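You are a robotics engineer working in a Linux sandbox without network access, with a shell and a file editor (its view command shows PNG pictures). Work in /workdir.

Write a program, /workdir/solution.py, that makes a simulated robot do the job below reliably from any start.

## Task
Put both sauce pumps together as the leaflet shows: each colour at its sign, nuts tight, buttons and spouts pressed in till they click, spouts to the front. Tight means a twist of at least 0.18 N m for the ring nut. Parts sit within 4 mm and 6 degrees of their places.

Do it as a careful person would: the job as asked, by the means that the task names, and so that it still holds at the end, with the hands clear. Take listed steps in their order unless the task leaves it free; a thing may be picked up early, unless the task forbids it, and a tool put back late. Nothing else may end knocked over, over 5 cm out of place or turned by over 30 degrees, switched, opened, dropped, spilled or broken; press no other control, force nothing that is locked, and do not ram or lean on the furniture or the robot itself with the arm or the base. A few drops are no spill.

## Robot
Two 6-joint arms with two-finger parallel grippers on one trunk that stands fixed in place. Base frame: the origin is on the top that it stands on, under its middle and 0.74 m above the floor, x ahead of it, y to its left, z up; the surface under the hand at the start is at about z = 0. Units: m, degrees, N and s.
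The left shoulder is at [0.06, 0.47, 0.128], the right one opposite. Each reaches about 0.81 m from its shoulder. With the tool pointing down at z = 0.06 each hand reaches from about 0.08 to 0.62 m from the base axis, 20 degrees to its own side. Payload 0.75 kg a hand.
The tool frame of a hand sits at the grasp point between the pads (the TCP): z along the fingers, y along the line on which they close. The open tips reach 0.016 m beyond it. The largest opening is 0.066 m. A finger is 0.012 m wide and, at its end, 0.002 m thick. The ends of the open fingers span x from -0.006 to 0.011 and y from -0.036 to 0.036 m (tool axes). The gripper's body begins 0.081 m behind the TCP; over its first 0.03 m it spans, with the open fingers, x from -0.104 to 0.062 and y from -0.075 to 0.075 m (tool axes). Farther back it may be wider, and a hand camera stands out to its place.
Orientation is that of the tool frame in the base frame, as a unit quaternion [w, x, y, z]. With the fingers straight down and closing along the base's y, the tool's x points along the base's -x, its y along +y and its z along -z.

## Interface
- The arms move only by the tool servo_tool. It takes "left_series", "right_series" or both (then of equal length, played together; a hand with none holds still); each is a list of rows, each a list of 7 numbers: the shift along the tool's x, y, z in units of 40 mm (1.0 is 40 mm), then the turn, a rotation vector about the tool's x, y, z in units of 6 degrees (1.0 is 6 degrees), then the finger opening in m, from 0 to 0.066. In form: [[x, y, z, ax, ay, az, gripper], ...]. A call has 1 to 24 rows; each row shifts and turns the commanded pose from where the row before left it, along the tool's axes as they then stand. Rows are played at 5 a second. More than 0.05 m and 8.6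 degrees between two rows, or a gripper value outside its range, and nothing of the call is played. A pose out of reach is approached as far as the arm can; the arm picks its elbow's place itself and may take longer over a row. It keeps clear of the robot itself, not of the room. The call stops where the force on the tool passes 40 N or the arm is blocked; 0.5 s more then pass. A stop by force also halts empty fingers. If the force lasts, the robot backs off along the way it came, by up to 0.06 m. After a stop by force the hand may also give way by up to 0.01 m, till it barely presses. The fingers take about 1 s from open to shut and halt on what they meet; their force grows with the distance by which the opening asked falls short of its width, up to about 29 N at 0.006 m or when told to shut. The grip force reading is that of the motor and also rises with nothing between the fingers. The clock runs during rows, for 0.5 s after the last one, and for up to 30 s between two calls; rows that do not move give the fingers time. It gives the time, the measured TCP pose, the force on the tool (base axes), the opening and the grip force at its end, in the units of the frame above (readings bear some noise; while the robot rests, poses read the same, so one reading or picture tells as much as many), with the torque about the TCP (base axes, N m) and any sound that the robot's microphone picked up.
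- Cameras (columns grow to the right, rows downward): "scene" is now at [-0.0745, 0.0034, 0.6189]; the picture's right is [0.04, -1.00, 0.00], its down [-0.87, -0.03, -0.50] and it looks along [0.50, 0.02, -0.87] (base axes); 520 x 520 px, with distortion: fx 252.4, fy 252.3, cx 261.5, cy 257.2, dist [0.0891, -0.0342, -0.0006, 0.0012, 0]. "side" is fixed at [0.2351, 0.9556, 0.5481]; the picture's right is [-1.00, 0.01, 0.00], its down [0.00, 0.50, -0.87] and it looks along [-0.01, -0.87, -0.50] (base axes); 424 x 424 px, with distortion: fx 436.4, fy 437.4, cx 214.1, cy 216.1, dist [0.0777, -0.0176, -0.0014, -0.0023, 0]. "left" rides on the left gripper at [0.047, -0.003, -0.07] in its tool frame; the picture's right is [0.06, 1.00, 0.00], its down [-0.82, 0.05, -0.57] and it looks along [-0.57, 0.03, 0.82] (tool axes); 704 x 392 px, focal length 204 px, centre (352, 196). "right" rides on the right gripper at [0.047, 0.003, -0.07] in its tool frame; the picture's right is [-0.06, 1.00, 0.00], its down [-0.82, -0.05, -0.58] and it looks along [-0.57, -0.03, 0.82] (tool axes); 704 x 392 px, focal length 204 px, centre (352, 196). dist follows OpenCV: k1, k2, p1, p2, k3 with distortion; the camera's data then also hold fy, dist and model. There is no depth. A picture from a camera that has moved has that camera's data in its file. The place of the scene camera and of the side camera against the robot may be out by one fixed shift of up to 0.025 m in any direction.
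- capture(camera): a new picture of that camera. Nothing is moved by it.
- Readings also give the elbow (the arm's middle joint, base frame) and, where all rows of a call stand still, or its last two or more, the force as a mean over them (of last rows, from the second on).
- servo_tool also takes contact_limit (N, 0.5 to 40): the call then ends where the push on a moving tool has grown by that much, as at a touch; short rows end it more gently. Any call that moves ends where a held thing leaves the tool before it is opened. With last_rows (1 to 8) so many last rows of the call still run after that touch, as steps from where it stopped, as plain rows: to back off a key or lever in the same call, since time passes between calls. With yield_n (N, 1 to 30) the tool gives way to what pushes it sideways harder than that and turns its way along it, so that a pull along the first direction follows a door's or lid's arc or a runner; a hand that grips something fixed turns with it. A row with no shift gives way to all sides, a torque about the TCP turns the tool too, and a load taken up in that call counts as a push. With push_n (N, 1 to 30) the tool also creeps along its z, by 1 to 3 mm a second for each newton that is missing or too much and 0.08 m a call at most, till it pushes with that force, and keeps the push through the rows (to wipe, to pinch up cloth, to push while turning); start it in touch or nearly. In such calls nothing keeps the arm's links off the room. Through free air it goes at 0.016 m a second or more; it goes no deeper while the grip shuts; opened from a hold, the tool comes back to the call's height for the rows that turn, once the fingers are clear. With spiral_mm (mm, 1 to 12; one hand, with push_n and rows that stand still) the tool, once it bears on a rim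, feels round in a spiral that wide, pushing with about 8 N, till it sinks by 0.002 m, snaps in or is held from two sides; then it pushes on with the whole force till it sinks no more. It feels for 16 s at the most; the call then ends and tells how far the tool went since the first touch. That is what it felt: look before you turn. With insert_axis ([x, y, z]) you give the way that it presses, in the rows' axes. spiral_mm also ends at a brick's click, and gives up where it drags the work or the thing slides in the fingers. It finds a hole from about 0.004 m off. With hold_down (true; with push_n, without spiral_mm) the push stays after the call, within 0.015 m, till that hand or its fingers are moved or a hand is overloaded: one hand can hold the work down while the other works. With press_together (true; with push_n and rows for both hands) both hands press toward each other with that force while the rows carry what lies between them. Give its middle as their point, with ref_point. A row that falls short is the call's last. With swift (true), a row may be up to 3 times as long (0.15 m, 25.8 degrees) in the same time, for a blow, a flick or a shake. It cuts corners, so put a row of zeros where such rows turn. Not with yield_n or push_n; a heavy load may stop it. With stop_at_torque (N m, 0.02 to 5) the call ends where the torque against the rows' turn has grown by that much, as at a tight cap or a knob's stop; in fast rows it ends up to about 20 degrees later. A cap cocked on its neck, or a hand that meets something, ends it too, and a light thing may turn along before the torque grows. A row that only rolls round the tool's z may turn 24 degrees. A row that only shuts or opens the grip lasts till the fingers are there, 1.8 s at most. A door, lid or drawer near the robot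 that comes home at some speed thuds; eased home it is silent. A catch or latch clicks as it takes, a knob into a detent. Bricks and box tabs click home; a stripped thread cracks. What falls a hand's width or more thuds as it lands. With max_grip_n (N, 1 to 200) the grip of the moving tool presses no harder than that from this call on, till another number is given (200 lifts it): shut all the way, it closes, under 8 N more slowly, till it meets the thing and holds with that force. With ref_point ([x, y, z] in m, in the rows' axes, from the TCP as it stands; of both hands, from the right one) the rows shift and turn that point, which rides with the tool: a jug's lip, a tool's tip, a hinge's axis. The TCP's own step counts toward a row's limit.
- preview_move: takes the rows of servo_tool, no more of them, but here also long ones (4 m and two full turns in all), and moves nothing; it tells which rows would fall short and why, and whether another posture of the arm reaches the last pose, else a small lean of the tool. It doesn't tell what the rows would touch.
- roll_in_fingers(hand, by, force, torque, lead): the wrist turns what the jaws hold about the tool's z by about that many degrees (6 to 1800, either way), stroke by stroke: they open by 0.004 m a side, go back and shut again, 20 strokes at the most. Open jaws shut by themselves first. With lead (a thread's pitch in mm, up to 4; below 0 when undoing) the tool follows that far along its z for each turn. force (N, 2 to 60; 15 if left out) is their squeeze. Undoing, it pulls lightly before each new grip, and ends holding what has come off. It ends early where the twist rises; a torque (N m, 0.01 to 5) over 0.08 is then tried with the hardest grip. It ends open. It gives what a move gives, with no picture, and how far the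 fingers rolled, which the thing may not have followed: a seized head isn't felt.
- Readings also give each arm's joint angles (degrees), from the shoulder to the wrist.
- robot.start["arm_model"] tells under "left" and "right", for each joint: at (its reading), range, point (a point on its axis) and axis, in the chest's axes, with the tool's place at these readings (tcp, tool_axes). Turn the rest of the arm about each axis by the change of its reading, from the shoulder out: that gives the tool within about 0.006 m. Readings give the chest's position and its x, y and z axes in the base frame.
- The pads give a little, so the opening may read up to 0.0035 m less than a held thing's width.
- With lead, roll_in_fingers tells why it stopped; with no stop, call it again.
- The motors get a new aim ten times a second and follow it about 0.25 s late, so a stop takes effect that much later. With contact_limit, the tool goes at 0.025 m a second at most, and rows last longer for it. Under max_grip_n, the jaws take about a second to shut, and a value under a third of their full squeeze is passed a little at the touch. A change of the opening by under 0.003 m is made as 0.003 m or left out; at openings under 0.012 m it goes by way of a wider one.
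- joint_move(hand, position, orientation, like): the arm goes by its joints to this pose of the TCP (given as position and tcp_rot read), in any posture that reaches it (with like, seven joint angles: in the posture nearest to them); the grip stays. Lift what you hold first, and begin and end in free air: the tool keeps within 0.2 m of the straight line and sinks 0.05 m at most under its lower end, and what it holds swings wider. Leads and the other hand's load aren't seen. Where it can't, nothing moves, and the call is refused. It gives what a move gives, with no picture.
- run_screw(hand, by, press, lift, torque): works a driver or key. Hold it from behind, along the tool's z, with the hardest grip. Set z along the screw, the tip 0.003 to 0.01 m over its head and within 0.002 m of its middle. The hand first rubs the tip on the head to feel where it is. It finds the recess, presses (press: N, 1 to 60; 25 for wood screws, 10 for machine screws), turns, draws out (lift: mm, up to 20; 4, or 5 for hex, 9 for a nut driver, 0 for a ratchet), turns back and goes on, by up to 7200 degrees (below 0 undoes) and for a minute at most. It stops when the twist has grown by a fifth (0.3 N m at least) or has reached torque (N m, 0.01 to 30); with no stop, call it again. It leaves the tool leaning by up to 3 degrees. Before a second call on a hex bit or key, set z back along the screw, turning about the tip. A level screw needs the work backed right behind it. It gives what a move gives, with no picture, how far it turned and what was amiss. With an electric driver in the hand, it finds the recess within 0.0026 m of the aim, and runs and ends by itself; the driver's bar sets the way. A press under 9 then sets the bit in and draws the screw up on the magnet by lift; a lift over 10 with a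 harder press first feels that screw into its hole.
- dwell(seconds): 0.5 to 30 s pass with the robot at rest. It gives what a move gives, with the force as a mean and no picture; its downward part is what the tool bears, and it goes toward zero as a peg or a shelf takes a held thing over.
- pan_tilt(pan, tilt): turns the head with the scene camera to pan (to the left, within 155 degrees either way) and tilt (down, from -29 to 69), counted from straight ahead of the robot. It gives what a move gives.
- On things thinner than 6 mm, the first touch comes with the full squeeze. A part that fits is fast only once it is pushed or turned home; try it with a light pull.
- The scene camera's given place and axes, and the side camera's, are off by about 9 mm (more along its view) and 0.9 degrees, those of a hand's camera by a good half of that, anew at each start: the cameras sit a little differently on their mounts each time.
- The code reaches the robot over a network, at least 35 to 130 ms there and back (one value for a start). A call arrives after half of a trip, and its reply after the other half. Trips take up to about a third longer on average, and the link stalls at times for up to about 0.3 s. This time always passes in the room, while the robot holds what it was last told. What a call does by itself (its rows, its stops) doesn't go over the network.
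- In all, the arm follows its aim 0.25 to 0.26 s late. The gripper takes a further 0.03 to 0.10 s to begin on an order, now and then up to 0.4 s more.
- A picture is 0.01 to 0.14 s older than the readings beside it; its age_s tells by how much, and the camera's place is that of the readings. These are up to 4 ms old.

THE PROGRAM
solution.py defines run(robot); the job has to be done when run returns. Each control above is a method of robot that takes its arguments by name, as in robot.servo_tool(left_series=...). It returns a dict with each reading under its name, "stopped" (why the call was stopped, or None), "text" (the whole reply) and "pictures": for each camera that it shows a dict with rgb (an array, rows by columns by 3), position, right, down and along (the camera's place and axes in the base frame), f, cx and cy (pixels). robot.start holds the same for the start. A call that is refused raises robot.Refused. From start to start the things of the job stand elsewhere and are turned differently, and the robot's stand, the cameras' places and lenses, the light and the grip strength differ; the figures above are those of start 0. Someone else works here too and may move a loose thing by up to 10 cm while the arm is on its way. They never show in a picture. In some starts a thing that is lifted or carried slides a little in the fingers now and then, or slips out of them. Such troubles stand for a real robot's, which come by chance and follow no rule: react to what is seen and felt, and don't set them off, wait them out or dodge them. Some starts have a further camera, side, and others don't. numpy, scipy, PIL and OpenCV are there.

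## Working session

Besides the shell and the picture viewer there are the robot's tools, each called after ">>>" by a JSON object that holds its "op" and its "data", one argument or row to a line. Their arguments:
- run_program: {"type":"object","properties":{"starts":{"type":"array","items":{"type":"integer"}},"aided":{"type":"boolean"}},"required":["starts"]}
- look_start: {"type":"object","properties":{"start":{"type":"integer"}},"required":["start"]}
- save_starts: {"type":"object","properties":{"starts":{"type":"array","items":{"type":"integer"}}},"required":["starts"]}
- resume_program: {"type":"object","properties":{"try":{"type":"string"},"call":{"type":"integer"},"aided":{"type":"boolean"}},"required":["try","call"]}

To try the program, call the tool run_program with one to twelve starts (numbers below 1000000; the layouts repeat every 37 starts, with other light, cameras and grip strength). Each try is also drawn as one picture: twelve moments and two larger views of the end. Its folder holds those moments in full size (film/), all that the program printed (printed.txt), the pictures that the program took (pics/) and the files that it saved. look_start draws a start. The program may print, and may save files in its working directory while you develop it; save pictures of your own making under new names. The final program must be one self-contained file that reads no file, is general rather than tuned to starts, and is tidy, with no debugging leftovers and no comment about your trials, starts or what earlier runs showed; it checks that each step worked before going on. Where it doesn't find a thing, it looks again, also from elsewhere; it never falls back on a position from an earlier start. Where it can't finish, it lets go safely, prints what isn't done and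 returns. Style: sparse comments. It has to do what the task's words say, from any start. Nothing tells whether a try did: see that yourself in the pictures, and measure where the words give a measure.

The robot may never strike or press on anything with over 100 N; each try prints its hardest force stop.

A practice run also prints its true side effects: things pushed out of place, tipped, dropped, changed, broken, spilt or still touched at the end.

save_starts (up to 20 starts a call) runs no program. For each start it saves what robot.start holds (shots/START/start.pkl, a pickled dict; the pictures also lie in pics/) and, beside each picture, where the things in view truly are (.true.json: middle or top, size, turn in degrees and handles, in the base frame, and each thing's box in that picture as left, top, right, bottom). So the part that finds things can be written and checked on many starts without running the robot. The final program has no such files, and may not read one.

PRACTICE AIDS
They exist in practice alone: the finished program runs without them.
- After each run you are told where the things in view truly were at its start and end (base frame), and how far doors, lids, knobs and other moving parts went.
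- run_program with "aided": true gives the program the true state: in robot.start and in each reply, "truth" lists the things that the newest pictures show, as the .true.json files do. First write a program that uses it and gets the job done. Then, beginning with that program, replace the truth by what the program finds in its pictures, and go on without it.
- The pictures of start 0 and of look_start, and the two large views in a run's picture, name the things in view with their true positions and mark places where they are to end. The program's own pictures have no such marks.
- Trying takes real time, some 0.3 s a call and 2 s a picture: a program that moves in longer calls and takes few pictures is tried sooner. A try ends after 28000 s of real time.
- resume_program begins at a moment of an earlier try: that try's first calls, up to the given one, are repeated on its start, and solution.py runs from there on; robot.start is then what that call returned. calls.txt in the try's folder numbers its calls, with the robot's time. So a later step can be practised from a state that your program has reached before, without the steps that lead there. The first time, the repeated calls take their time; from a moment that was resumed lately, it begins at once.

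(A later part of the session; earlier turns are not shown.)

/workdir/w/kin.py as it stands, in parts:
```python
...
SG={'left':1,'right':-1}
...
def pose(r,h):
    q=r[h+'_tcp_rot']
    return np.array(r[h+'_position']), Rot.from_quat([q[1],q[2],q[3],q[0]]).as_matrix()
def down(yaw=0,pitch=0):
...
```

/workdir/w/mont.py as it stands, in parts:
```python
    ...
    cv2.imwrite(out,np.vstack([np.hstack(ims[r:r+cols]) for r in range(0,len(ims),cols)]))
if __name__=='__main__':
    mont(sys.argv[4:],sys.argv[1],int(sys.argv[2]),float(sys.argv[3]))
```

>>> {"op": "run_program", "data": {
  "starts": [0,1]
}}

```text
start 0: the program ran to its end; ended at 529 s after 527 calls; force stops 0; side effects: none; picture: runs/005_start0/film.png
truly, at the start (base frame, m): sauce stand middle [0.199, -0.001, 0.071], turned -10.0 degrees; pump barrel middle [0.353, 0.351, 0.054], turned -167.0 degrees; valve ball middle [0.29, 0.438, 0.016], turned 134.0 degrees; pump spring middle [0.388, 0.295, 0.033], turned -150.0 degrees; red plunger middle [0.304, -0.298, 0.04], turned 33.0 degrees; pump barrel middle [0.429, -0.121, 0.046], turned 80.0 degrees; valve ball middle [0.423, -0.391, 0.008], turned -89.0 degrees; pump spring middle [0.194, -0.383, 0.033], turned 155.0 degrees; yellow plunger middle [0.289, 0.318, 0.04], turned 16.0 degrees; ring nut middle [0.237, 0.408, 0.022], turned -93.0 degrees; red pump button middle [0.232, 0.331, 0.022], turned -93.0 degrees; spout middle [0.322, 0.24, 0.044], turned -93.0 degrees; ring nut middle [0.225, -0.205, 0.022], turned -87.0 degrees; yellow pump button middle [0.242, -0.267, 0.022], turned 76.0 degrees; spout middle [0.328, -0.362, 0.044], turned -87.0 degrees; grey parts tray middle [0.287, 0.33, 0.015], turned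 -93.0 degrees
truly, at the end (base frame, m): sauce stand middle [0.199, -0.001, 0.071], turned -10.0 degrees; pump barrel middle [0.353, 0.351, 0.054], turned -167.0 degrees; valve ball middle [0.29, 0.438, 0.016], turned 134.0 degrees; pump spring middle [0.388, 0.295, 0.033], turned -150.0 degrees; red plunger middle [0.304, -0.298, 0.04], turned 33.0 degrees; pump barrel middle [0.429, -0.121, 0.046], turned 80.0 degrees; valve ball middle [0.423, -0.391, 0.008], turned -89.0 degrees; pump spring middle [0.194, -0.383, 0.033], turned 155.0 degrees; yellow plunger middle [0.289, 0.318, 0.04], turned 16.0 degrees; ring nut middle [0.237, 0.408, 0.022], turned -93.0 degrees; red pump button middle [0.232, 0.331, 0.022], turned -93.0 degrees; spout middle [0.322, 0.24, 0.044], turned -93.0 degrees; ring nut middle [0.225, -0.205, 0.022], turned -87.0 degrees; yellow pump button middle [0.242, -0.267, 0.022], turned 76.0 degrees; spout middle [0.328, -0.362, 0.044], turned -87.0 degrees; grey parts tray middle [0.287, 0.33, 0.015], turned -93.0 degrees
[44.9, -0.4, 0.0, 95.1, 1.9, 79.7, 19.7] [0.0, 0.2, 3.9]
right want [ 0.326 -0.204  0.203] err [ 0.2 -0.   2. ] [ 0.7  -0.22  0.11] None 492.6 [44.9, -0.4, 0.0, 95.2, 0.3, 79.7, 19.7] [3.8, 3.4, 6.9]
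right want [ 0.333 -0.212  0.203] err [-0.8  0.4  1.5] [ 0.67 -0.12 -0.02] None 494.7 [44.9, -0.4, 0.0, 95.3, -2.6, 79.6, 19.8] [3.2, 2.4, 5.3]
right want [ 0.329 -0.208  0.203] err [-0.3 -0.3  1.1] [ 0.56 -0.14  0.03] None 496.9 [44.9, -0.4, 0.0, 95.3, -1.2, 79.6, 19.8] [-1.9, -1.5, 0.5]
right want [ 0.326 -0.204  0.203] err [ 0.2 -0.6  0.9] [ 0.48 -0.27  0.1 ] None 499.1 [44.9, -0.4, 0.0, 95.3, 0.1, 79.6, 19.8] [-1.6, -2.5, -1.9]
right want [ 0.318 -0.212  0.202] err [-0.1 -0.   0.8] [ 0.49 -0.28  0.07] None 501.2 [44.9, -0.4, 0.0, 95.3, 0.2, 82.6, 19.8] [-1.1, -1.8, -1.5]
right want [ 0.322 -0.208  0.202] err [-1.  -1.1  0.8] [0.18 0.01 0.07] None 503.4 [44.9, -0.4, 0.0, 95.3, 0.2, 81.5, 19.8] [0.1, -1.1, 1.5]
right want [ 0.326 -0.204  0.203] err [-1.4 -0.9  0.8] [0.15 0.12 0.1 ] None 505.6 [44.9, -0.3, 0.0, 95.3, 0.2, 80.0, 19.8] [0.4, -1.0, 2.8]
right want [ 0.333 -0.197  0.204] err [-1.4 -1.   0.6] [0.15 0.13 0.02] None 507.8 [44.9, -0.3, 0.0, 95.3, 0.2, 77.1, 19.8] [-1.4, -1.4, 0.3]
right want [ 0.329 -0.201  0.203] err [-0.2  0.   0.7] [ 0.45 -0.16  0.02] None 510.0 [44.9, -0.3, 0.0, 95.3, 0.2, 78.1, 19.8] [-1.0, -0.7, -0.6]
right want [ 0.326 -0.204  0.203] err [0.4 0.9 0.6] [ 0.62 -0.36 -0.01] None 512.1 [44.9, -0.3, 0.0, 95.3, 0.2, 79.3, 19.8] [2.0, 1.2, 0.8]
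right want [ 0.326 -0.204  0.203] err [-0.3 -0.1  0.3] [ 0.44 -0.13  0.18] None 514.3 [44.9, -0.3, 0.0, 95.4, 0.2, 79.6, 22.6] [-2.7, -2.5, -2.6]
right want [ 0.326 -0.204  0.203] err [-0.4 -0.1  0.2] [ 0.38 -0.1  -0.04] None 516.5 [44.9, -0.3, 0.0, 95.4, 0.3, 79.6, 21.3] [0.4, 0.8, 1.2]
right want [ 0.326 -0.204  0.203] err [-0.8 -0.1  0.1] [ 0.55 -0.02 -0.11] None 518.7 [44.9, -0.3, 0.0, 95.4, 0.4, 79.7, 19.9] [-2.7, -1.4, -1.7]
right want [ 0.326 -0.204  0.203] err [-0.8 -0.2  0.1] [ 0.42  0.04 -0.19] None 520.9 [44.9, -0.3, 0.0, 95.4, 0.4, 79.7, 17.0] [2.9, 4.0, 4.0]
right want [ 0.326 -0.204  0.203] err [-1.1 -0.5 -0.2] [0.32 0.07 0.61] None 523.0 [44.9, -0.3, 0.0, 95.4, 0.4, 79.8, 17.7] [-4.5, -3.5, -3.6]
right want [ 0.326 -0.204  0.203] err [-1.1 -0.7 -0. ] [ 0.07 -0.01 -0.02] None 525.2 [45.0, -0.3, 0.0, 95.3, 0.1, 79.9, 20.0] [-0.1, -2.2, 0.0]
right want [ 0.2  -0.35  0.25] err [ 2.8  0.  -1.1] [ 0.46 -0.34  0.11] None 528.7 [39.7, -33.0, 0.0, 115.9, 0.2, 96.5, 39.6] [6.5, 7.6, 6.0]

start 1: the program ran to its end; ended at 511 s after 527 calls; force stops 0; side effects: none; picture: runs/005_start1/film.png
truly, at the start (base frame, m): sauce stand middle [0.269, 0.026, 0.071], turned 174.0 degrees; pump barrel middle [0.307, 0.275, 0.054], turned 110.0 degrees; valve ball middle [0.325, 0.179, 0.008], turned 96.0 degrees; pump spring middle [0.157, 0.197, 0.025], turned 106.0 degrees; red plunger middle [0.317, -0.254, 0.04], turned -88.0 degrees; pump barrel middle [0.347, -0.167, 0.054], turned -88.0 degrees; valve ball middle [0.226, -0.347, 0.016], turned -164.0 degrees; pump spring middle [0.37, -0.231, 0.033], turned -88.0 degrees; yellow plunger middle [0.354, 0.335, 0.04], turned -35.0 degrees; ring nut middle [0.235, 0.385, 0.022],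 turned -90.0 degrees; red pump button middle [0.235, 0.308, 0.022], turned -90.0 degrees; spout middle [0.329, 0.222, 0.044], turned -90.0 degrees; ring nut middle [0.204, -0.178, 0.022], turned -142.0 degrees; yellow pump button middle [0.225, -0.261, 0.022], turned -88.0 degrees; spout middle [0.322, -0.344, 0.044], turned -88.0 degrees; grey parts tray middle [0.29, 0.31, 0.015], turned -90.0 degrees
truly, at the end (base frame, m): sauce stand middle [0.269, 0.026, 0.071], turned 174.0 degrees; pump barrel middle [0.307, 0.275, 0.054], turned 110.0 degrees; valve ball middle [0.325, 0.179, 0.008], turned 96.0 degrees; pump spring middle [0.157, 0.197, 0.025], turned 106.0 degrees; red plunger middle [0.317, -0.254, 0.04], turned -88.0 degrees; pump barrel middle [0.347, -0.167, 0.054], turned -88.0 degrees; valve ball middle [0.226, -0.347, 0.016], turned -164.0 degrees; pump spring middle [0.37, -0.231, 0.033], turned -88.0 degrees; yellow plunger middle [0.354, 0.335, 0.04], turned -35.0 degrees; ring nut middle [0.235, 0.385, 0.022], turned -90.0 degrees; red pump button middle [0.235, 0.308, 0.022], turned -90.0 degrees; spout middle [0.329, 0.222, 0.044], turned -90.0 degrees; ring nut middle [0.204, -0.178, 0.022], turned -142.0 degrees; yellow pump button middle [0.225, -0.261, 0.022], turned -88.0 degrees; spout middle [0.322, -0.344, 0.044], turned -88.0 degrees; grey parts tray middle [0.29, 0.31, 0.015], turned -90.0 degrees
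 [44.8, -0.5, 0.0, 95.4, 2.0, 79.6, 19.6] [-0.8, -0.2, 0.0]
right want [ 0.326 -0.204  0.203] err [-0.7 -0.1  1.3] [ 0.65 -0.    0.11] None 476.9 [44.8, -0.4, 0.0, 95.4, 0.5, 79.6, 19.6] [-2.4, -2.0, -1.3]
right want [ 0.333 -0.212  0.203] err [-1.3  0.3  1. ] [ 0.73  0.13 -0.01] None 478.9 [44.9, -0.4, 0.0, 95.4, -2.3, 79.6, 19.8] [-1.3, -1.8, 0.9]
right want [ 0.329 -0.208  0.203] err [-0.4 -0.6  0.8] [ 0.48 -0.27 -0.09] None 481.0 [44.9, -0.4, 0.0, 95.4, -1.4, 79.6, 19.9] [2.4, 1.5, 4.6]
right want [ 0.326 -0.204  0.203] err [-0.5 -0.2  0.7] [ 0.46 -0.16 -0.01] None 483.1 [44.8, -0.4, 0.0, 95.4, 0.3, 79.6, 19.7] [-6.0, -3.6, -3.2]
right want [ 0.318 -0.212  0.202] err [-0.6 -0.3  0.8] [ 0.44 -0.05  0.07] None 485.2 [44.8, -0.4, 0.0, 95.3, 0.4, 82.7, 19.7] [-4.5, -4.8, -3.4]
right want [ 0.322 -0.208  0.202] err [-1.3 -1.2  0.9] [0.24 0.26 0.08] None 487.3 [44.8, -0.4, 0.0, 95.3, 0.4, 81.6, 19.7] [-1.7, -2.0, 0.6]
right want [ 0.326 -0.204  0.203] err [-1.3 -1.2  1. ] [ 0.16  0.13 -0.01] None 489.4 [44.9, -0.4, 0.0, 95.3, 0.3, 80.1, 19.8] [-2.0, -1.6, 0.3]
right want [ 0.333 -0.197  0.204] err [-1.7 -1.2  0.7] [0.12 0.24 0.03] None 491.5 [44.9, -0.4, 0.0, 95.3, 0.3, 77.2, 19.8] [0.8, 1.5, 2.8]
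right want [ 0.329 -0.201  0.203] err [0.4 0.6 1. ] [ 0.73 -0.33  0.02] None 493.5 [44.9, -0.4, 0.0, 95.3, 0.3, 77.8, 19.8] [2.9, 2.0, 2.2]
right want [ 0.326 -0.204  0.203] err [0.5 0.8 0.8] [ 0.73 -0.33 -0.  ] None 495.6 [44.9, -0.4, 0.0, 95.4, 0.4, 79.2, 19.8] [1.1, 1.8, 1.6]
right want [ 0.326 -0.204  0.203] err [-0.7 -0.4  0.5] [0.4  0.09 0.18] None 497.7 [44.8, -0.4, 0.0, 95.4, 0.4, 79.7, 22.5] [-4.1, -4.3, -3.1]
right want [ 0.326 -0.204  0.203] err [-0.6 -0.6  0.6] [ 0.36  0.01 -0.04] None 499.8 [44.8, -0.3, 0.0, 95.3, 0.3, 79.8, 21.3] [0.8, -0.2, 1.6]
right want [ 0.326 -0.204  0.203] err [-0.4 -0.6  0.5] [ 0.44 -0.04 -0.25] None 501.9 [44.8, -0.3, 0.0, 95.3, 0.3, 79.8, 20.1] [-1.0, -2.3, 0.1]
right want [ 0.326 -0.204  0.203] err [-0.4 -0.6  0.6] [ 0.45 -0.07 -0.31] None 503.9 [44.8, -0.3, 0.0, 95.3, 0.3, 79.8, 17.1] [-1.3, -1.5, -0.1]
right want [ 0.326 -0.204  0.203] err [-0.7 -0.8  0.6] [0.33 0.08 0.25] None 506.0 [44.8, -0.3, 0.0, 95.3, 0.3, 79.9, 17.9] [-5.6, -7.3, -5.4]
right want [ 0.326 -0.204  0.203] err [-0.9 -0.4  0.9] [0.38 0.04 0.69] None 508.1 [44.8, -0.3, 0.0, 95.2, 0.4, 79.9, 19.1] [-2.0, -0.6, 0.2]
right want [ 0.2  -0.35  0.25] err [ 1.3  2.  -0.1] [ 0.46 -0.11  0.34] None 511.3 [40.4, -32.7, 0.0, 115.6, 0.4, 96.8, 40.1] [7.6, 7.9, 5.7]
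```

```bash
cd /workdir; ls runs; sed -n '1,30p;52,90p' runs/*5_start0/printed.txt
```

```text
002_start1
004_start0
005_start0
005_start1
left want [0.2  0.35 0.25] err [ 1.4 -1.4  0.2] [-0.34 -0.23 -0.23] None 2.6 [40.6, -32.8, 0.0, 115.6, 0.1, 96.8, 40.4] [6.5, -8.4, 6.1]
right want [ 0.2  -0.35  0.25] err [-0.1  0.4  1.3] [ 0.23  0.11 -0.11] None 5.6 [40.4, -32.9, 0.0, 115.5, 0.3, 97.4, 40.5] [5.3, 7.2, 8.1]
left want [0.327 0.172 0.234] err [-1.4  1.8  1.6] [-0.49 -0.22  0.32] None 8.4 [47.7, 10.0, 0.0, 75.8, 0.7, 97.7, -1.3] [-11.4, 13.1, -9.0]
left want [0.233 0.331 0.214] err [ 0.5 -1.7  0.1] [-0.3   0.18 -0.46] None 12.3 [39.6, -32.4, 0.0, 122.7, -0.6, 80.1, 56.5] [7.0, -7.4, 6.6]
left want [0.209 0.11  0.25 ] err [-0.1  2.5  1.8] [-0.17 -0.61  0.05] None 15.9 [64.1, -0.9, 0.0, 87.3, 6.4, 84.3, 31.5] [-5.5, 12.5, -9.6]
left want [0.353 0.304 0.233] err [ 0.5 -0.8 -2.1] [ 0.07  0.63 -0.41] None 19.7 [26.1, -10.4, 0.0, 101.7, 6.1, 79.5, 44.0] [8.6, -4.8, 5.2]
left want [0.268 0.049 0.24 ] err [-1.3  3.8 -0.2] [ 0.29 -0.13  0.29] None 23.7 [60.5, 4.9, 0.0, 85.3, 7.9, 66.1, 14.6] [-6.1, 13.9, -6.6]
left want [0.178 0.222 0.227] err [ 2.8 -4.  -2.1] [0.31 0.14 0.11] None 27.1 [60.8, -14.0, 0.0, 105.9, 5.2, 89.9, 14.5] [7.0, -10.7, 3.4]
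left want [0.283 0.109 0.257] err [-3.3  1.5  1.3] [ 0.29 -0.08 -0.31] None 30.3 [56.8, 2.5, 0.0, 82.4, 3.9, 80.8, 25.6] [-6.5, 8.4, -5.5]
left want [0.206 0.034 0.258] err [-0.2  1.4  4.8] [-0.2  -0.4   0.19] None 33.6 [71.8, 2.5, 0.0, 84.0, -1.1, 68.0, -1.1] [0.6, -0.3, 5.4]
left want [0.222 0.003 0.242] err [-1.5  3.3  0.7] [ 0.06 -0.6  -0.08] None 36.0 [72.8, 12.5, 0.0, 73.4, -4.8, 74.1, 4.7] [-4.0, 17.0, -10.0]
left want [0.211 0.269 0.254] err [ 0.5 -1.4 -0.4] [ 0.02 -0.24 -0.42] None 40.2 [53.5, -38.8, 0.0, 123.0, -0.2, 67.2, 61.4] [5.4, -8.2, 6.0]
left want [0.34  0.178 0.237] err [-1.2  1.6  2.5] [-0.16 -0.13  0.14] None 44.0 [43.0, 11.1, 0.0, 73.8, 6.6, 98.7, 3.7] [-11.8, 11.4, -9.2]
left want [0.327 0.372 0.243] err [ 1.2 -2.1 -2.2] [-0.08  0.89 -0.21] None 47.4 [23.4, -16.3, 0.0, 105.1, -4.2, 87.4, -13.5] [11.6, -5.7, 7.1]
left want [0.301 0.075 0.222] err [-0.5  2.4  2.7] [ 0.03 -0.33 -0.3 ] None 51.3 [58.9, 25.9, 0.0, 54.2, -1.0, 105.5, 52.8] [-11.3, 18.9, -10.0]
left want [0.19  0.266 0.22 ] err [ 1.5 -0.4  0.6] [ 0.56 -0.14 -0.11] None 54.9 [58.8, -35.2, 0.0, 124.9, -1.9, 70.7, 14.8] [3.6, -9.1, 6.6]
left want [0.335 0.265 0.255] err [-2.4  1.4  1.8] [-0.3  -0.15 -0.39] None 57.9 [39.5, -7.6, 0.0, 93.5, -4.7, 88.2, 16.5] [-10.1, 7.6, -9.1]
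left want [0.359 0.102 0.211] err [-1.   1.7  2.4] [ 0.15 -0.23 -0.1 ] None 61.1 [49.8, 22.9, 0.0, 61.1, 2.6, 95.3, 48.7] [-4.4, 7.2, -1.8]
left want [0.303 0.054 0.22 ] err [  1.6  -3.2 -11.5] [1.41 0.71 0.04] None 64.5 [60.1, 19.9, 0.0, 66.9, -0.8, 85.3, 13.8] [10.4, -18.6, 6.1]
left want [0.281 0.353 0.248] err [ 2.2 -2.1 -0. ] [-0.1   0.3  -0.43] None 68.7 [29.6, -24.4, 0.0, 110.5, -1.9, 87.1, 20.5] [9.0, -6.3, 3.9]
left want [0.191 0.085 0.213] err [-0.4  4.5  1.8] [ 0.27 -0.59 -0.18] None 72.6 [71.0, 3.6, 0.0, 88.5, 0.2, 81.0, 53.8] [-4.1, 13.7, -6.3]
left want [0.355 0.325 0.253] err [ 1.6 -1.2 -4.6] [-0.02  1.11 -0.1 ] None 76.6 [20.6, -18.6, 0.0, 108.2, 9.8, 70.6, -5.2] [7.4, -2.7, 1.9]
left want [0.301 0.21  0.196] err [-1.3  1.7  0.6] [-0.38 -0.18 -0.48] None 79.6 [49.2, -6.0, 0.0, 103.3, -3.9, 75.0, 55.1] [-7.1, 10.3, -6.1]
left want [0.266 0.33  0.214] err [ 0.6 -1.6 -0.2] [ 0.19  0.2  -0.2 ] None 82.5 [40.4, -33.7, 0.0, 125.8, -8.1, 68.5, 23.3] [6.7, -7.8, 6.2]
left want [0.353 0.169 0.214] err [-1.7  2.6  1.5] [ 0.38  0.15 -0.16] None 85.9 [44.5, -6.0, 0.0, 103.8, 3.0, 54.8, 57.4] [-8.2, 9.6, -5.2]
left want [0.206 0.165 0.209] err [ 1.7  0.5 -2.4] [ 0.86 -0.09  0.01] None 89.1 [59.8, -21.1, 0.0, 120.5, 9.4, 52.6, 33.3] [7.2, -9.8, 5.0]
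left want [0.289 0.291 0.232] err [-2.5  1.1  0.8] [-0.42 -0.16 -0.24] None 92.3 [33.1, -19.6, 0.0, 110.1, 7.4, 80.6, 23.3] [-9.1, 4.4, -7.7]
left want [0.242 0.212 0.191] err [0.5 1.  5.8] [-0.49 -0.49  0.24] None 96.2 [57.1, -16.8, 0.0, 114.8, -4.3, 68.1, -15.8] [1.9, -0.4, 7.0]
left want [0.312 0.186 0.207] err [-4.   2.5  0.9] [ 0.23 -0.   -0.38] None 101.2 [49.2, -11.5, 0.0, 109.8, -1.4, 58.2, 73.6] [-7.9, 9.5, -4.0]
left want [0.36  0.11  0.258] err [-2.3  1.4  2.6] [-0.07 -0.22  0.15] None 105.6 [49.3, 10.5, 0.0, 71.9, 2.3, 81.6, -6.6] [-11.3, 14.0, -9.8]
left want [0.222 0.242 0.254] err [ 0.8 -1.8 -1.6] [ 0.12 -0.11 -0.19] None 184.2 [52.2, -20.0, 0.0, 106.2, 3.6, 85.7, 46.1] [7.5, -10.6, 5.9]
left want [0.326 0.204 0.203] err [-3.7  2.4  1.3] [-0.23 -0.21 -0.1 ] None 187.2 [45.1, -1.0, 0.0, 96.0, 0.1, 79.8, 20.0] [-10.6, 9.5, -7.3]
left want [0.311 0.191 0.203] err [-1.4  3.5  2.4] [-0.23 -0.15  0.09] None 189.4 [47.8, -0.8, 0.0, 95.6, 0.0, 80.0, 19.8] [-6.2, 7.4, -5.0]
left want [0.319 0.197 0.203] err [-2.7  1.4  2.5] [-0.18 -0.26 -0.35] None 191.6 [46.6, -0.8, 0.0, 95.5, 0.0, 80.0, 19.7] [-7.4, 6.2, -5.3]
left want [0.326 0.204 0.203] err [-2.4  1.5  2.7] [-0.22 -0.22 -0.32] None 193.7 [45.1, -0.7, 0.0, 95.4, 0.1, 80.1, 19.7] [-6.3, 5.0, -2.8]
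left want [0.339 0.219 0.203] err [-2.   1.1  2.5] [-0.22 -0.27 -0.39] None 195.9 [42.1, -0.7, 0.0, 95.3, 0.1, 80.1, 19.6] [-5.9, 4.2, -2.0]
left want [0.333 0.211 0.203] err [-0.4  2.6  2.7] [-0.19 -0.3   0.05] None 198.1 [43.2, -0.7, 0.0, 95.3, 0.1, 80.1, 19.7] [-3.1, 2.8, -0.7]
left want [0.326 0.204 0.203] err [-0.5  2.3  3.1] [-0.23 -0.21  0.02] None 200.3 [44.8, -0.7, 0.0, 95.3, 0.1, 80.1, 19.7] [-3.2, 4.7, -0.5]
left want [0.328 0.202 0.183] err [-1.6  1.3  5.5] [-0.42 -0.53 -0.07] None 202.4 [45.0, 1.9, 0.0, 95.3, 0.0, 80.0, 20.0] [-2.6, 1.8, 3.9]
left want [0.327 0.203 0.193] err [-0.1  0.  -4.6] [0.39 0.47 0.04] None 204.6 [45.0, 1.9, 0.0, 95.3, 0.0, 79.9, 20.0] [7.7, -6.3, 1.1]
left want [0.326 0.204 0.203] err [ 0.2 -0.2 -6.3] [0.64 0.54 0.04] None 206.8 [45.0, 0.7, 0.0, 95.3, 0.0, 79.8, 20.0] [11.0, -9.0, 3.2]
left want [0.323 0.207 0.222] err [ 1.  -0.2 -6.9] [0.76 0.52 0.  ] None 209.0 [45.0, -2.2, 0.0, 95.3, -0.2, 79.9, 20.0] [6.6, -6.2, -1.8]
left want [0.324 0.206 0.213] err [-1.   1.2  3. ] [-0.3  -0.55  0.  ] None 211.1 [45.0, -2.2, 0.0, 95.4, -0.1, 79.8, 20.0] [-0.9, 1.4, 0.7]
left want [0.326 0.204 0.203] err [-1.8  1.8  5.1] [-0.44 -0.63  0.02] None 213.3 [45.1, -1.1, 0.0, 95.4, -0.1, 79.9, 20.0] [-2.9, 2.2, 0.9]
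left want [0.317 0.213 0.187] err [0.5 0.1 6.2] [-0.64 -0.95  0.05] None 215.5 [45.0, -0.9, 0.0, 97.9, -0.1, 79.9, 19.9] [1.5, -2.8, 5.4]
left want [0.321 0.209 0.195] err [-2.6  2.9  1.4] [-0.01 -0.26 -0.06] None 217.7 [45.0, -0.9, 0.0, 97.3, -0.1, 79.9, 19.9] [-9.0, 9.6, -7.1]
left want [0.326 0.204 0.203] err [-2.4  2.9  1.9] [ 0.02 -0.15 -0.09] None 219.9 [45.0, -0.8, 0.0, 95.6, -0.1, 80.1, 19.9] [-4.5, 4.2, -1.5]
left want [0.334 0.196 0.22 ] err [-2.4  2.6  2. ] [-0.09 -0.12 -0.01] None 222.1 [45.0, -0.8, 0.0, 92.6, 0.0, 80.1, 19.9] [-9.4, 10.1, -7.3]
left want [0.33  0.2   0.211] err [-0.   1.1  6. ] [-0.46 -0.74  0.  ] None 224.2 [45.0, -0.7, 0.0, 93.3, -0.2, 80.1, 19.9] [1.2, 0.1, 3.3]
left want [0.326 0.204 0.203] err [0.4 0.6 5.6] [-0.47 -0.74  0.03] None 226.4 [45.0, -0.7, 0.0, 94.8, -0.2, 80.0, 19.9] [2.6, -3.4, 5.0]
left want [0.318 0.197 0.203] err [0.3 1.3 5. ] [-0.37 -0.76 -0.01] None 228.6 [45.0, -0.7, 0.0, 94.9, 2.7, 80.1, 19.9] [0.6, -0.3, 2.1]
left want [0.322 0.201 0.203] err [-0.5  0.7  5.1] [-0.53 -0.5  -0.06] None 230.8 [45.0, -0.7, 0.0, 94.9, 1.5, 80.1, 19.9] [-1.0, 1.7, 0.3]
left want [0.326 0.204 0.203] err [-0.9  0.4  4.8] [-0.59 -0.25  0.01] None 232.9 [45.0, -0.7, 0.0, 94.9, 0.2, 80.1, 19.9] [1.0, -1.4, 4.3]
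left want [0.333 0.212 0.203] err [-0.8  0.6  4.3] [-0.46 -0.28 -0.19] None 235.1 [45.0, -0.6, 0.0, 95.0, -2.9, 80.1, 19.7] [-2.9, 3.5, -0.2]
left want [0.329 0.208 0.203] err [-0.5  0.8  4.1] [-0.38 -0.42 -0.27] None 237.3 [45.0, -0.6, 0.0, 95.0, -1.5, 80.1, 19.7] [0.6, -1.4, 4.5]
left want [0.326 0.204 0.203] err [-0.2  1.3  4. ] [-0.3  -0.55 -0.2 ] None 239.5 [45.0, -0.6, 0.0, 95.0, -0.2, 80.1, 19.7] [1.9, -2.1, 3.9]
left want [0.318 0.212 0.202] err [0.4 0.1 3.4] [-0.56 -0.61 -0.18] None 241.8 [45.0, -0.6, 0.0, 95.1, 0.0, 82.7, 19.7] [1.6, -2.2, 1.8]
left want [0.322 0.208 0.202] err [-1.   1.4  3.1] [-0.23 -0.22 -0.21] None 243.9 [45.0, -0.6, 0.0, 95.1, 0.0, 81.7, 19.7] [-0.3, 0.8, 0.8]
left want [0.326 0.204 0.203] err [-1.7  2.   3.3] [-0.09 -0.13 -0.21] None 246.1 [45.0, -0.6, 0.0, 95.1, 0.0, 80.4, 19.7] [0.3, 0.1, 2.5]
left want [0.333 0.197 0.204] err [-1.5  2.4  2.9] [ 0.17 -0.07 -0.25] None 248.3 [45.0, -0.6, 0.0, 95.1, -0.1, 77.5, 19.7] [-1.0, 1.9, 0.4]
left want [0.329 0.201 0.203] err [-0.6  1.   3.2] [-0.24 -0.33 -0.23] None 250.4 [45.0, -0.5, 0.0, 95.1, -0.1, 78.6, 19.7] [-4.1, 2.4, -1.4]
left want [0.326 0.204 0.203] err [-0.3  1.   2.9] [-0.16 -0.47 -0.31] None 252.6 [45.0, -0.5, 0.0, 95.1, -0.1, 80.0, 19.7] [-0.5, 0.2, -0.3]
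left want [0.326 0.204 0.203] err [0.1 1.1 2.8] [-0.17 -0.54 -0.27] None 254.8 [45.0, -0.5, 0.0, 95.1, -0.2, 79.9, 22.7] [0.1, -1.3, 0.6]
left want [0.326 0.204 0.203] err [-0.   1.   2.6] [-0.22 -0.49 -0.17] None 257.0 [45.0, -0.5, 0.0, 95.1, -0.2, 79.9, 21.3] [-0.8, 0.6, 0.9]
left want [0.326 0.204 0.203] err [-0.2  1.   2.5] [-0.17 -0.46 -0.09] None 259.2 [45.0, -0.5, 0.0, 95.2, -0.1, 79.9, 19.8] [-1.1, -0.1, 1.0]
left want [0.326 0.204 0.203] err [-0.6  0.7  2.4] [-0.38 -0.33 -0.05] None 261.5 [45.0, -0.5, 0.0, 95.2, 0.1, 79.9, 16.8] [-0.1, -0.5, 0.0]
left want [0.326 0.204 0.203] err [-0.6  1.3  2.4] [-0.19 -0.3  -0.12] None 263.6 [45.0, -0.5, 0.0, 95.2, 0.0, 80.0, 18.3] [-2.4, 2.8, -1.8]
left want [0.326 0.204 0.203] err [-0.8  1.5  2.5] [-0.11 -0.24 -0.2 ] None 265.8 [45.0, -0.5, 0.0, 95.1, -0.1, 80.1, 19.8] [-2.2, 3.3, -2.7]
left want [0.2  0.35 0.25] err [ 1.8 -0.4  1.8] [-0.46 -0.34 -0.34] None 269.2 [40.2, -32.9, 0.0, 115.4, 0.1, 97.0, 39.8] [7.2, -7.3, 7.1]
```

```bash
cd /workdir; cat > w/ba.py <<'E'
import sys;sys.path.insert(0,'/workdir/w')
from kin import *
import cv2,glob,json,os
import scipy.sparse as sp, scipy.sparse.linalg as sla
def load(run):
    L=pickle.load(open(f'{run}/log.pkl','rb'))
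    files=sorted(f for f in glob.glob(f'{run}/pics/*.png') if not os.path.basename(f).startswith('000'))
    files.sort(key=lambda f:int(os.path.basename(f).split('_')[0]))
    V=[];k=0;last=None
    for i,e in enumerate(L):
        n,kw,r,p=e[:4]
        if 'clock' in r: last=r
        for c,d in p.items():
            f=files[k];k+=1
            assert c in f
            if c in SG:
                V.append(dict(h=c,f=f,C=np.array(d['position']),R=np.array([d['right'],d['down'],d['along']]).T,r=last,i=i,cmd=e[4][c] if len(e)>4 else None))
    for v in V:
        u,_,w=np.linalg.svd(v['R']);v['R']=u@w
    return V
F=203.5;CX,CY=351.5,195.5
def skew(v):
    z=np.zeros(len(v));return np.stack([z,-v[:,2],v[:,1],v[:,2],z,-v[:,0],-v[:,1],v[:,0],z],1).reshape(-1,3,3)
def fingermask(V,h):
    ims=np.array([cv2.imread(v['f'],0) for v in V if v['h']==h])
    m=(np.percentile(ims,85,axis=0)<130).astype(np.uint8)
    return m
def tracks(V):
    sift=cv2.SIFT_create(1500,contrastThreshold=0.012)
    masks={}
    for h in SG:
        m=np.full((392,704),255,np.uint8)
        cv2.fillPoly(m,[np.array([[0,205],[280,140],[305,180],[215,392],[0,392]]),np.array([[704,205],[425,140],[400,180],[490,392],[704,392]])],0)
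        masks[h]=m
    for v in V:
        g=cv2.imread(v['f'],0)
        k,d=sift.detectAndCompute(cv2.resize(g,None,fx=1,fy=1),masks[v['h']])
        v['uv']=np.array([p.pt for p in k])-0.25;d=np.sqrt(d/(d.sum(1,keepdims=True)+1e-6));v['d']=d.astype(np.float32)
    par={}
    def find(a):
        while par.setdefault(a,a)!=a: par[a]=par[par[a]];a=par[a]
        return a
    K=np.array([[F,0,CX],[0,F,CY],[0,0,1]])
    for i,a in enumerate(V):
        for j,b in enumerate(V[:i]):
            if np.linalg.norm(a['C']-b['C'])>0.3: continue
            S=a['d']@b['d'].T
            m=S.argmax(1);s1=S[np.arange(len(m)),m];mb=S.argmax(0);S[np.arange(len(m)),m]=0;s2=S.max(1)
            ok=(np.sqrt(np.maximum(2-2*s1,0))<0.75*np.sqrt(2-2*s2))&(mb[m]==np.arange(len(m)))
            ia=np.where(ok)[0];ib=m[ok]
            if len(ia)<15: continue
            E,inl=cv2.findEssentialMat(a['uv'][ia],b['uv'][ib],K,cv2.RANSAC,0.999,0.8)
            if inl is None or inl.sum()<15: continue
            for x,y in zip(ia[inl[:,0]>0],ib[inl[:,0]>0]): par[find((i,x))]=find((j,y))
    G={}
    for a in list(par): G.setdefault(find(a),[]).append(a)
    T=[t for t in G.values() if len(t)>=3 and len({i for i,_ in t})==len(t)]
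    return [[(i,V[i]['uv'][x]) for i,x in t] for t in T]
def triang(t,Cs,Rs):
    A=np.zeros((3,3));b=np.zeros(3)
    for i,uv in t:
        d=Rs[i]@[(uv[0]-CX)/F,(uv[1]-CY)/F,1];d/=np.linalg.norm(d);M=np.eye(3)-np.outer(d,d);A+=M;b+=M@Cs[i]
    return np.linalg.solve(A+1e-9*np.eye(3),b),np.linalg.eigvalsh(A)[0]/len(t)
def ba(V,T,known=(),it=25,sp_=0.02,sr_=0.1):
    Cs=np.array([v.get('Ct',v['C']) for v in V]);Rs=np.array([v.get('Rt',v['R']) for v in V])
    C0=np.array([v['C'] for v in V]);R0=np.array([v['R'] for v in V])
    X=[];TT=[]
    for t in T:
        x,c=triang(t,Cs,Rs)
        if c>0.004 and all((Rs[i].T@(x-Cs[i]))[2]>0.05 for i,_ in t): X.append(x);TT.append(t)
    X=np.array(X);ci=np.array([i for t in TT for i,_ in t]);pi=np.array([k for k,t in enumerate(TT) for _ in t]);uv=np.array([u for t in TT for _,u in t])
    n=len(V);m=len(X);N=len(ci)
    for k in range(it):
        D=X[pi]-Cs[ci];P=np.einsum('nji,nj->ni',Rs[ci],D)
        e=F*P[:,:2]/P[:,2:]+[CX,CY]-uv
        Jp=np.zeros((N,2,3));Jp[:,0,0]=Jp[:,1,1]=F/P[:,2];Jp[:,:,2]=-F*P[:,:2]/P[:,2:]**2
        JX=Jp@Rs[ci].transpose(0,2,1);Jr=JX@skew(D)
        s=max(0.4,8*0.7**k);w=1/np.sqrt(1+(e**2).sum(1)/s**2)/0.3*(P[:,2]>0.03)
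        J=np.concatenate([-JX,Jr,JX],2)*w[:,None,None]
        cols=np.concatenate([ci[:,None]*6+np.arange(6),6*n+pi[:,None]*3+np.arange(3)],1)
        A=sp.csr_matrix((J.ravel(),(np.repeat(np.arange(2*N),9),np.repeat(cols,2,0).ravel())),shape=(2*N,6*n+3*m))
        H=(A.T@A).tocsr();g=A.T@(e*w[:,None]).ravel()
        wp=np.tile([1/sp_**2]*3+[1/sr_**2]*3,n)
        ep=np.hstack([Cs-C0,Rot.from_matrix(Rs@R0.transpose(0,2,1)).as_rotvec()]).ravel()
        Hcc=H[:6*n,:6*n].toarray()+np.diag(wp);gc=g[:6*n]+wp*ep;Hcp=H[:6*n,6*n:]
        B=np.zeros((m,3,3));np.add.at(B,pi,np.einsum('nij,nik->njk',J[:,:,6:],J[:,:,6:]));Bi=np.linalg.inv(B+np.eye(3)*1e2)
        Bi=sp.bsr_matrix((Bi,np.arange(m),np.arange(m+1)),shape=(3*m,3*m))
        Y=Hcp@Bi;Sx=Hcc-(Y@Hcp.T).toarray()
        dc=-np.linalg.solve(Sx,gc-Y@g[6*n:]);dp=-Bi@(g[6*n:]+Hcp.T@dc)
        dc=dc.reshape(-1,6);Cs=Cs+dc[:,:3];Rs=Rot.from_rotvec(dc[:,3:]).as_matrix()@Rs;X=X+dp.reshape(-1,3)
    en=np.linalg.norm(e,axis=1)
    print('pts',m,'obs',N,'median err',np.median(en),'inl',(en<1).mean())
    for i,v in enumerate(V): v['Ct']=Cs[i];v['Rt']=Rs[i];v['n']=int(((ci==i)&(en<1)).sum())
    good=np.array([np.median(en[pi==k])<0.7 for k in range(m)])
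    return X[good],[t for t,g in zip(TT,good) if g]
if __name__=='__main__':
    run=sys.argv[1]
    V=load(run);T=tracks(V);print(len(T))
    ba(V,T);X,TT=ba(V,T)
    for v in V: v.pop('d');v.pop('uv')
    pickle.dump((V,X,TT),open(f'{run}/ba.pkl','wb'))
    for v in V[::4]:
        print(v['h'],v['n'],np.round((v['Ct']-v['C'])*1000,1),np.round(np.degrees(Rot.from_matrix(v['Rt']@v['R'].T).as_rotvec()),2))
E
export OMP_NUM_THREADS=1; time (python3 w/ba.py runs/005_start0 > w/o0.txt & python3 w/ba.py runs/005_start1 > w/o1.txt; wait); paste w/o0.txt w/o1.txt
```

```text
4139	3633
pts 2374 obs 18307 median err 0.30596910161210017 inl 0.7794832577702518	pts 1985 obs 14593 median err 0.313882636289768 inl 0.7768107996984855
pts 2363 obs 18219 median err 0.30476131876068263 inl 0.779406114495856	pts 1950 obs 14431 median err 0.3146361667172604 inl 0.7769385350980528
left 90 [-5.1 -0.9  0.5] [ 3.44 -1.95 -0.83]	left 122 [-2.1 -1.5 -1.4] [-1.37 -1.53 -1.4 ]
left 53 [-4.3 -2.8  0. ] [ 2.78 -2.26 -1.06]	left 69 [-3.4 -2.6  0.7] [-1.31 -1.88 -0.7 ]
left 56 [-3.  -3.2  3.9] [ 1.91 -2.9  -0.52]	left 27 [-2.6 -5.7  1.3] [-1.53 -1.25 -1.56]
left 39 [-6.2 -6.8 -1.2] [ 3.09 -2.28 -0.27]	left 8 [-7.2  0.3 -1.7] [-1.53 -0.97 -1.56]
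left 95 [-6.  -2.7  0. ] [ 2.82 -2.55 -0.88]	left 57 [-4.  -2.1 -0.9] [-1.35 -1.5  -1.43]
left 152 [-5.  -2.  -2.1] [ 3.46 -1.68 -1.64]	left 117 [-8.1  1.5  1. ] [-0.98 -1.34 -1.54]
left 162 [-4.9  1.3 -2.9] [ 4.01 -0.78 -1.34]	left 164 [-5.   1.3  1.1] [-0.61 -2.24 -0.93]
left 149 [-4.6  1.9 -1.3] [ 3.77 -1.17 -1.61]	left 141 [-6.1  1.2  3.1] [-0.68 -1.86 -1.34]
left 155 [-3.5 -1.7 -0.6] [ 2.58 -2.64 -1.57]	left 109 [-8.2 -0.8  3.2] [-1.2  -0.94 -1.5 ]
left 93 [-3.1 -3.   3.9] [ 1.98 -2.83 -0.52]	left 58 [-4.2 -3.9  0.9] [-1.25 -0.97 -1.74]
left 78 [-4.5 -1.3 -0.2] [ 2.11 -3.07 -1.52]	left 70 [-7.  -1.8  3.6] [-1.24 -0.9  -1.57]
left 71 [-4.1 -0.4 -5.3] [ 4.31  0.25 -1.07]	left 65 [-10.2   2.    2.3] [ 0.33 -2.26 -1.35]
left 21 [-1.3  3.1  4.4] [ 0.72 -3.3  -1.2 ]	left 15 [-6.1 -7.7  0.2] [-1.56 -0.96 -1.86]
left 89 [-5.2 -0.3 -1. ] [ 3.49 -1.74 -1.55]	left 83 [-4.2  0.5  0.2] [-1.02 -1.7  -1.33]
left 100 [-5.5 -0.6 -1.6] [ 3.63 -1.65 -1.51]	left 95 [-4.3  0.9  0.1] [-1.   -1.78 -1.36]
left 101 [-5.1 -0.2 -1.3] [ 3.6  -1.61 -1.46]	left 102 [-3.9  0.5  0.9] [-0.94 -1.74 -1.36]
left 91 [-5.5 -0.3 -1.4] [ 3.59 -1.64 -1.66]	left 76 [-4.4  1.3  0.3] [-1.06 -1.72 -1.38]
left 93 [-5.3 -0.6 -1.7] [ 3.62 -1.68 -1.44]	left 77 [-4.4  1.1  0.5] [-1.02 -1.74 -1.39]
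left 100 [-5.2 -0.3 -1.4] [ 3.59 -1.69 -1.46]	left 90 [-4.2  0.9  0.5] [-0.93 -1.66 -1.51]
left 79 [-5.3  0.2 -1.1] [ 3.56 -1.6  -1.58]	left 85 [-4.6  0.9  0.1] [-1.06 -1.72 -1.36]
left 93 [-5.3 -0.2 -1.3] [ 3.59 -1.66 -1.52]	left 87 [-4.3  0.6  0.5] [-0.99 -1.72 -1.37]
left 83 [-5.2 -0.1 -1.5] [ 3.6  -1.65 -1.55]	left 88 [-4.   0.6  0.2] [-1.04 -1.78 -1.37]
right 137 [3.5 3.4 0.9] [-2.3   1.13 -1.74]	right 72 [ 7.7 -2.   1.7] [ 0.12  1.69 -1.79]
right 157 [1.5 2.8 2.6] [-2.01  1.06 -1.87]	right 90 [ 7.5 -1.9  0.3] [ 0.42  1.56 -1.96]
right 39 [ 3.8 -6.7 -6.4] [-2.25  0.41 -1.88]	right 18 [7.  2.9 1.5] [-0.59  1.47 -1.89]
right 91 [3.3 4.1 1.5] [-2.17  1.71 -1.66]	right 54 [ 5.9 -0.8 -3.2] [ 0.6   1.92 -1.7 ]
right 143 [ 8.8 -0.2  2.3] [-2.04  2.27 -1.36]	right 88 [ 5.1 -1.3 -3. ] [ 0.88  2.2  -1.36]
right 56 [ 1.8  1.1 -1.6] [-2.62  1.02 -1.89]	right 28 [-2.1 -4.2 -6.4] [ 1.07  0.18 -2.46]
right 139 [0.3 4.5 3.5] [-2.34  1.78 -1.3 ]	right 75 [ 5.5 -1.2  0.6] [ 0.    2.1  -1.43]
right 83 [ 7.  -0.5  4.3] [-2.29  2.08 -1.5 ]	right 37 [ 5.  -1.9 -2.6] [ 0.52  1.98 -1.54]
right 118 [ 3.7  4.2 -1.3] [-2.43  1.51 -1.56]	right 50 [ 6.2 -1.6  0. ] [ 0.14  1.83 -1.6 ]
right 83 [ 7.6  4.8 -1.1] [-2.64  2.02 -1.78]	right 34 [ 6.6 -0.3 -0.9] [ 0.01  2.01 -1.76]
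right 89 [ 7.2 -0.8  4.6] [-1.66  2.54 -1.53]	right 46 [ 3.1  1.9 -8.5] [ 0.95  1.59 -1.58]
right 27 [6.1 0.8 1. ] [-3.03  0.8  -2.09]	right 12 [ 6.2 -3.6 -0.7] [ 0.42  1.18 -1.81]
right 153 [2.6 3.9 2.1] [-2.3   0.99 -1.95]	right 113 [ 7.2 -2.5  1.2] [ 0.1   1.43 -1.98]
right 38 [ 4.7  0.1 -0.3] [-2.46  1.53 -1.67]	right 22 [ 4.9  0.3 -1.3] [ 0.06  1.56 -1.95]
right 37 [ 4.  -0.2 -1.1] [-2.53  1.47 -1.63]	right 21 [ 3.9  1.1 -0.5] [-0.28  1.32 -1.97]
right 31 [5.  0.5 0.1] [-2.4   1.58 -1.71]	right 18 [ 4.   1.4 -1.3] [-0.11  1.42 -2.06]
right 35 [ 4.4  0.4 -0.4] [-2.51  1.48 -1.67]	right 20 [ 4.5  1.7 -1.7] [-0.2   1.4  -2.05]
right 45 [ 4.3  1.1 -0.6] [-2.58  1.64 -1.63]	right 22 [ 4.1  1.9 -0.9] [-0.39  1.49 -2.  ]
right 25 [ 4.9 -0.3 -0.4] [-2.34  1.51 -1.69]	right 21 [ 3.6  1.5 -1.2] [-0.15  1.31 -2.1 ]
right 42 [ 4.6  0.7 -0.4] [-2.53  1.51 -1.63]	right 18 [ 4.5  1.8 -0.7] [-0.39  1.37 -1.96]
right 29 [ 5.  -0.5 -0.3] [-2.37  1.56 -1.64]	right 21 [ 4.5  1.7 -1.8] [-0.2   1.36 -1.99]
right 46 [ 4.9  0.2 -0.4] [-2.39  1.63 -1.59]	right 21 [ 3.   3.  -2.3] [-0.36  1.12 -2.19]
real	2m37.978s
user	4m56.131s
sys	0m6.169s
```

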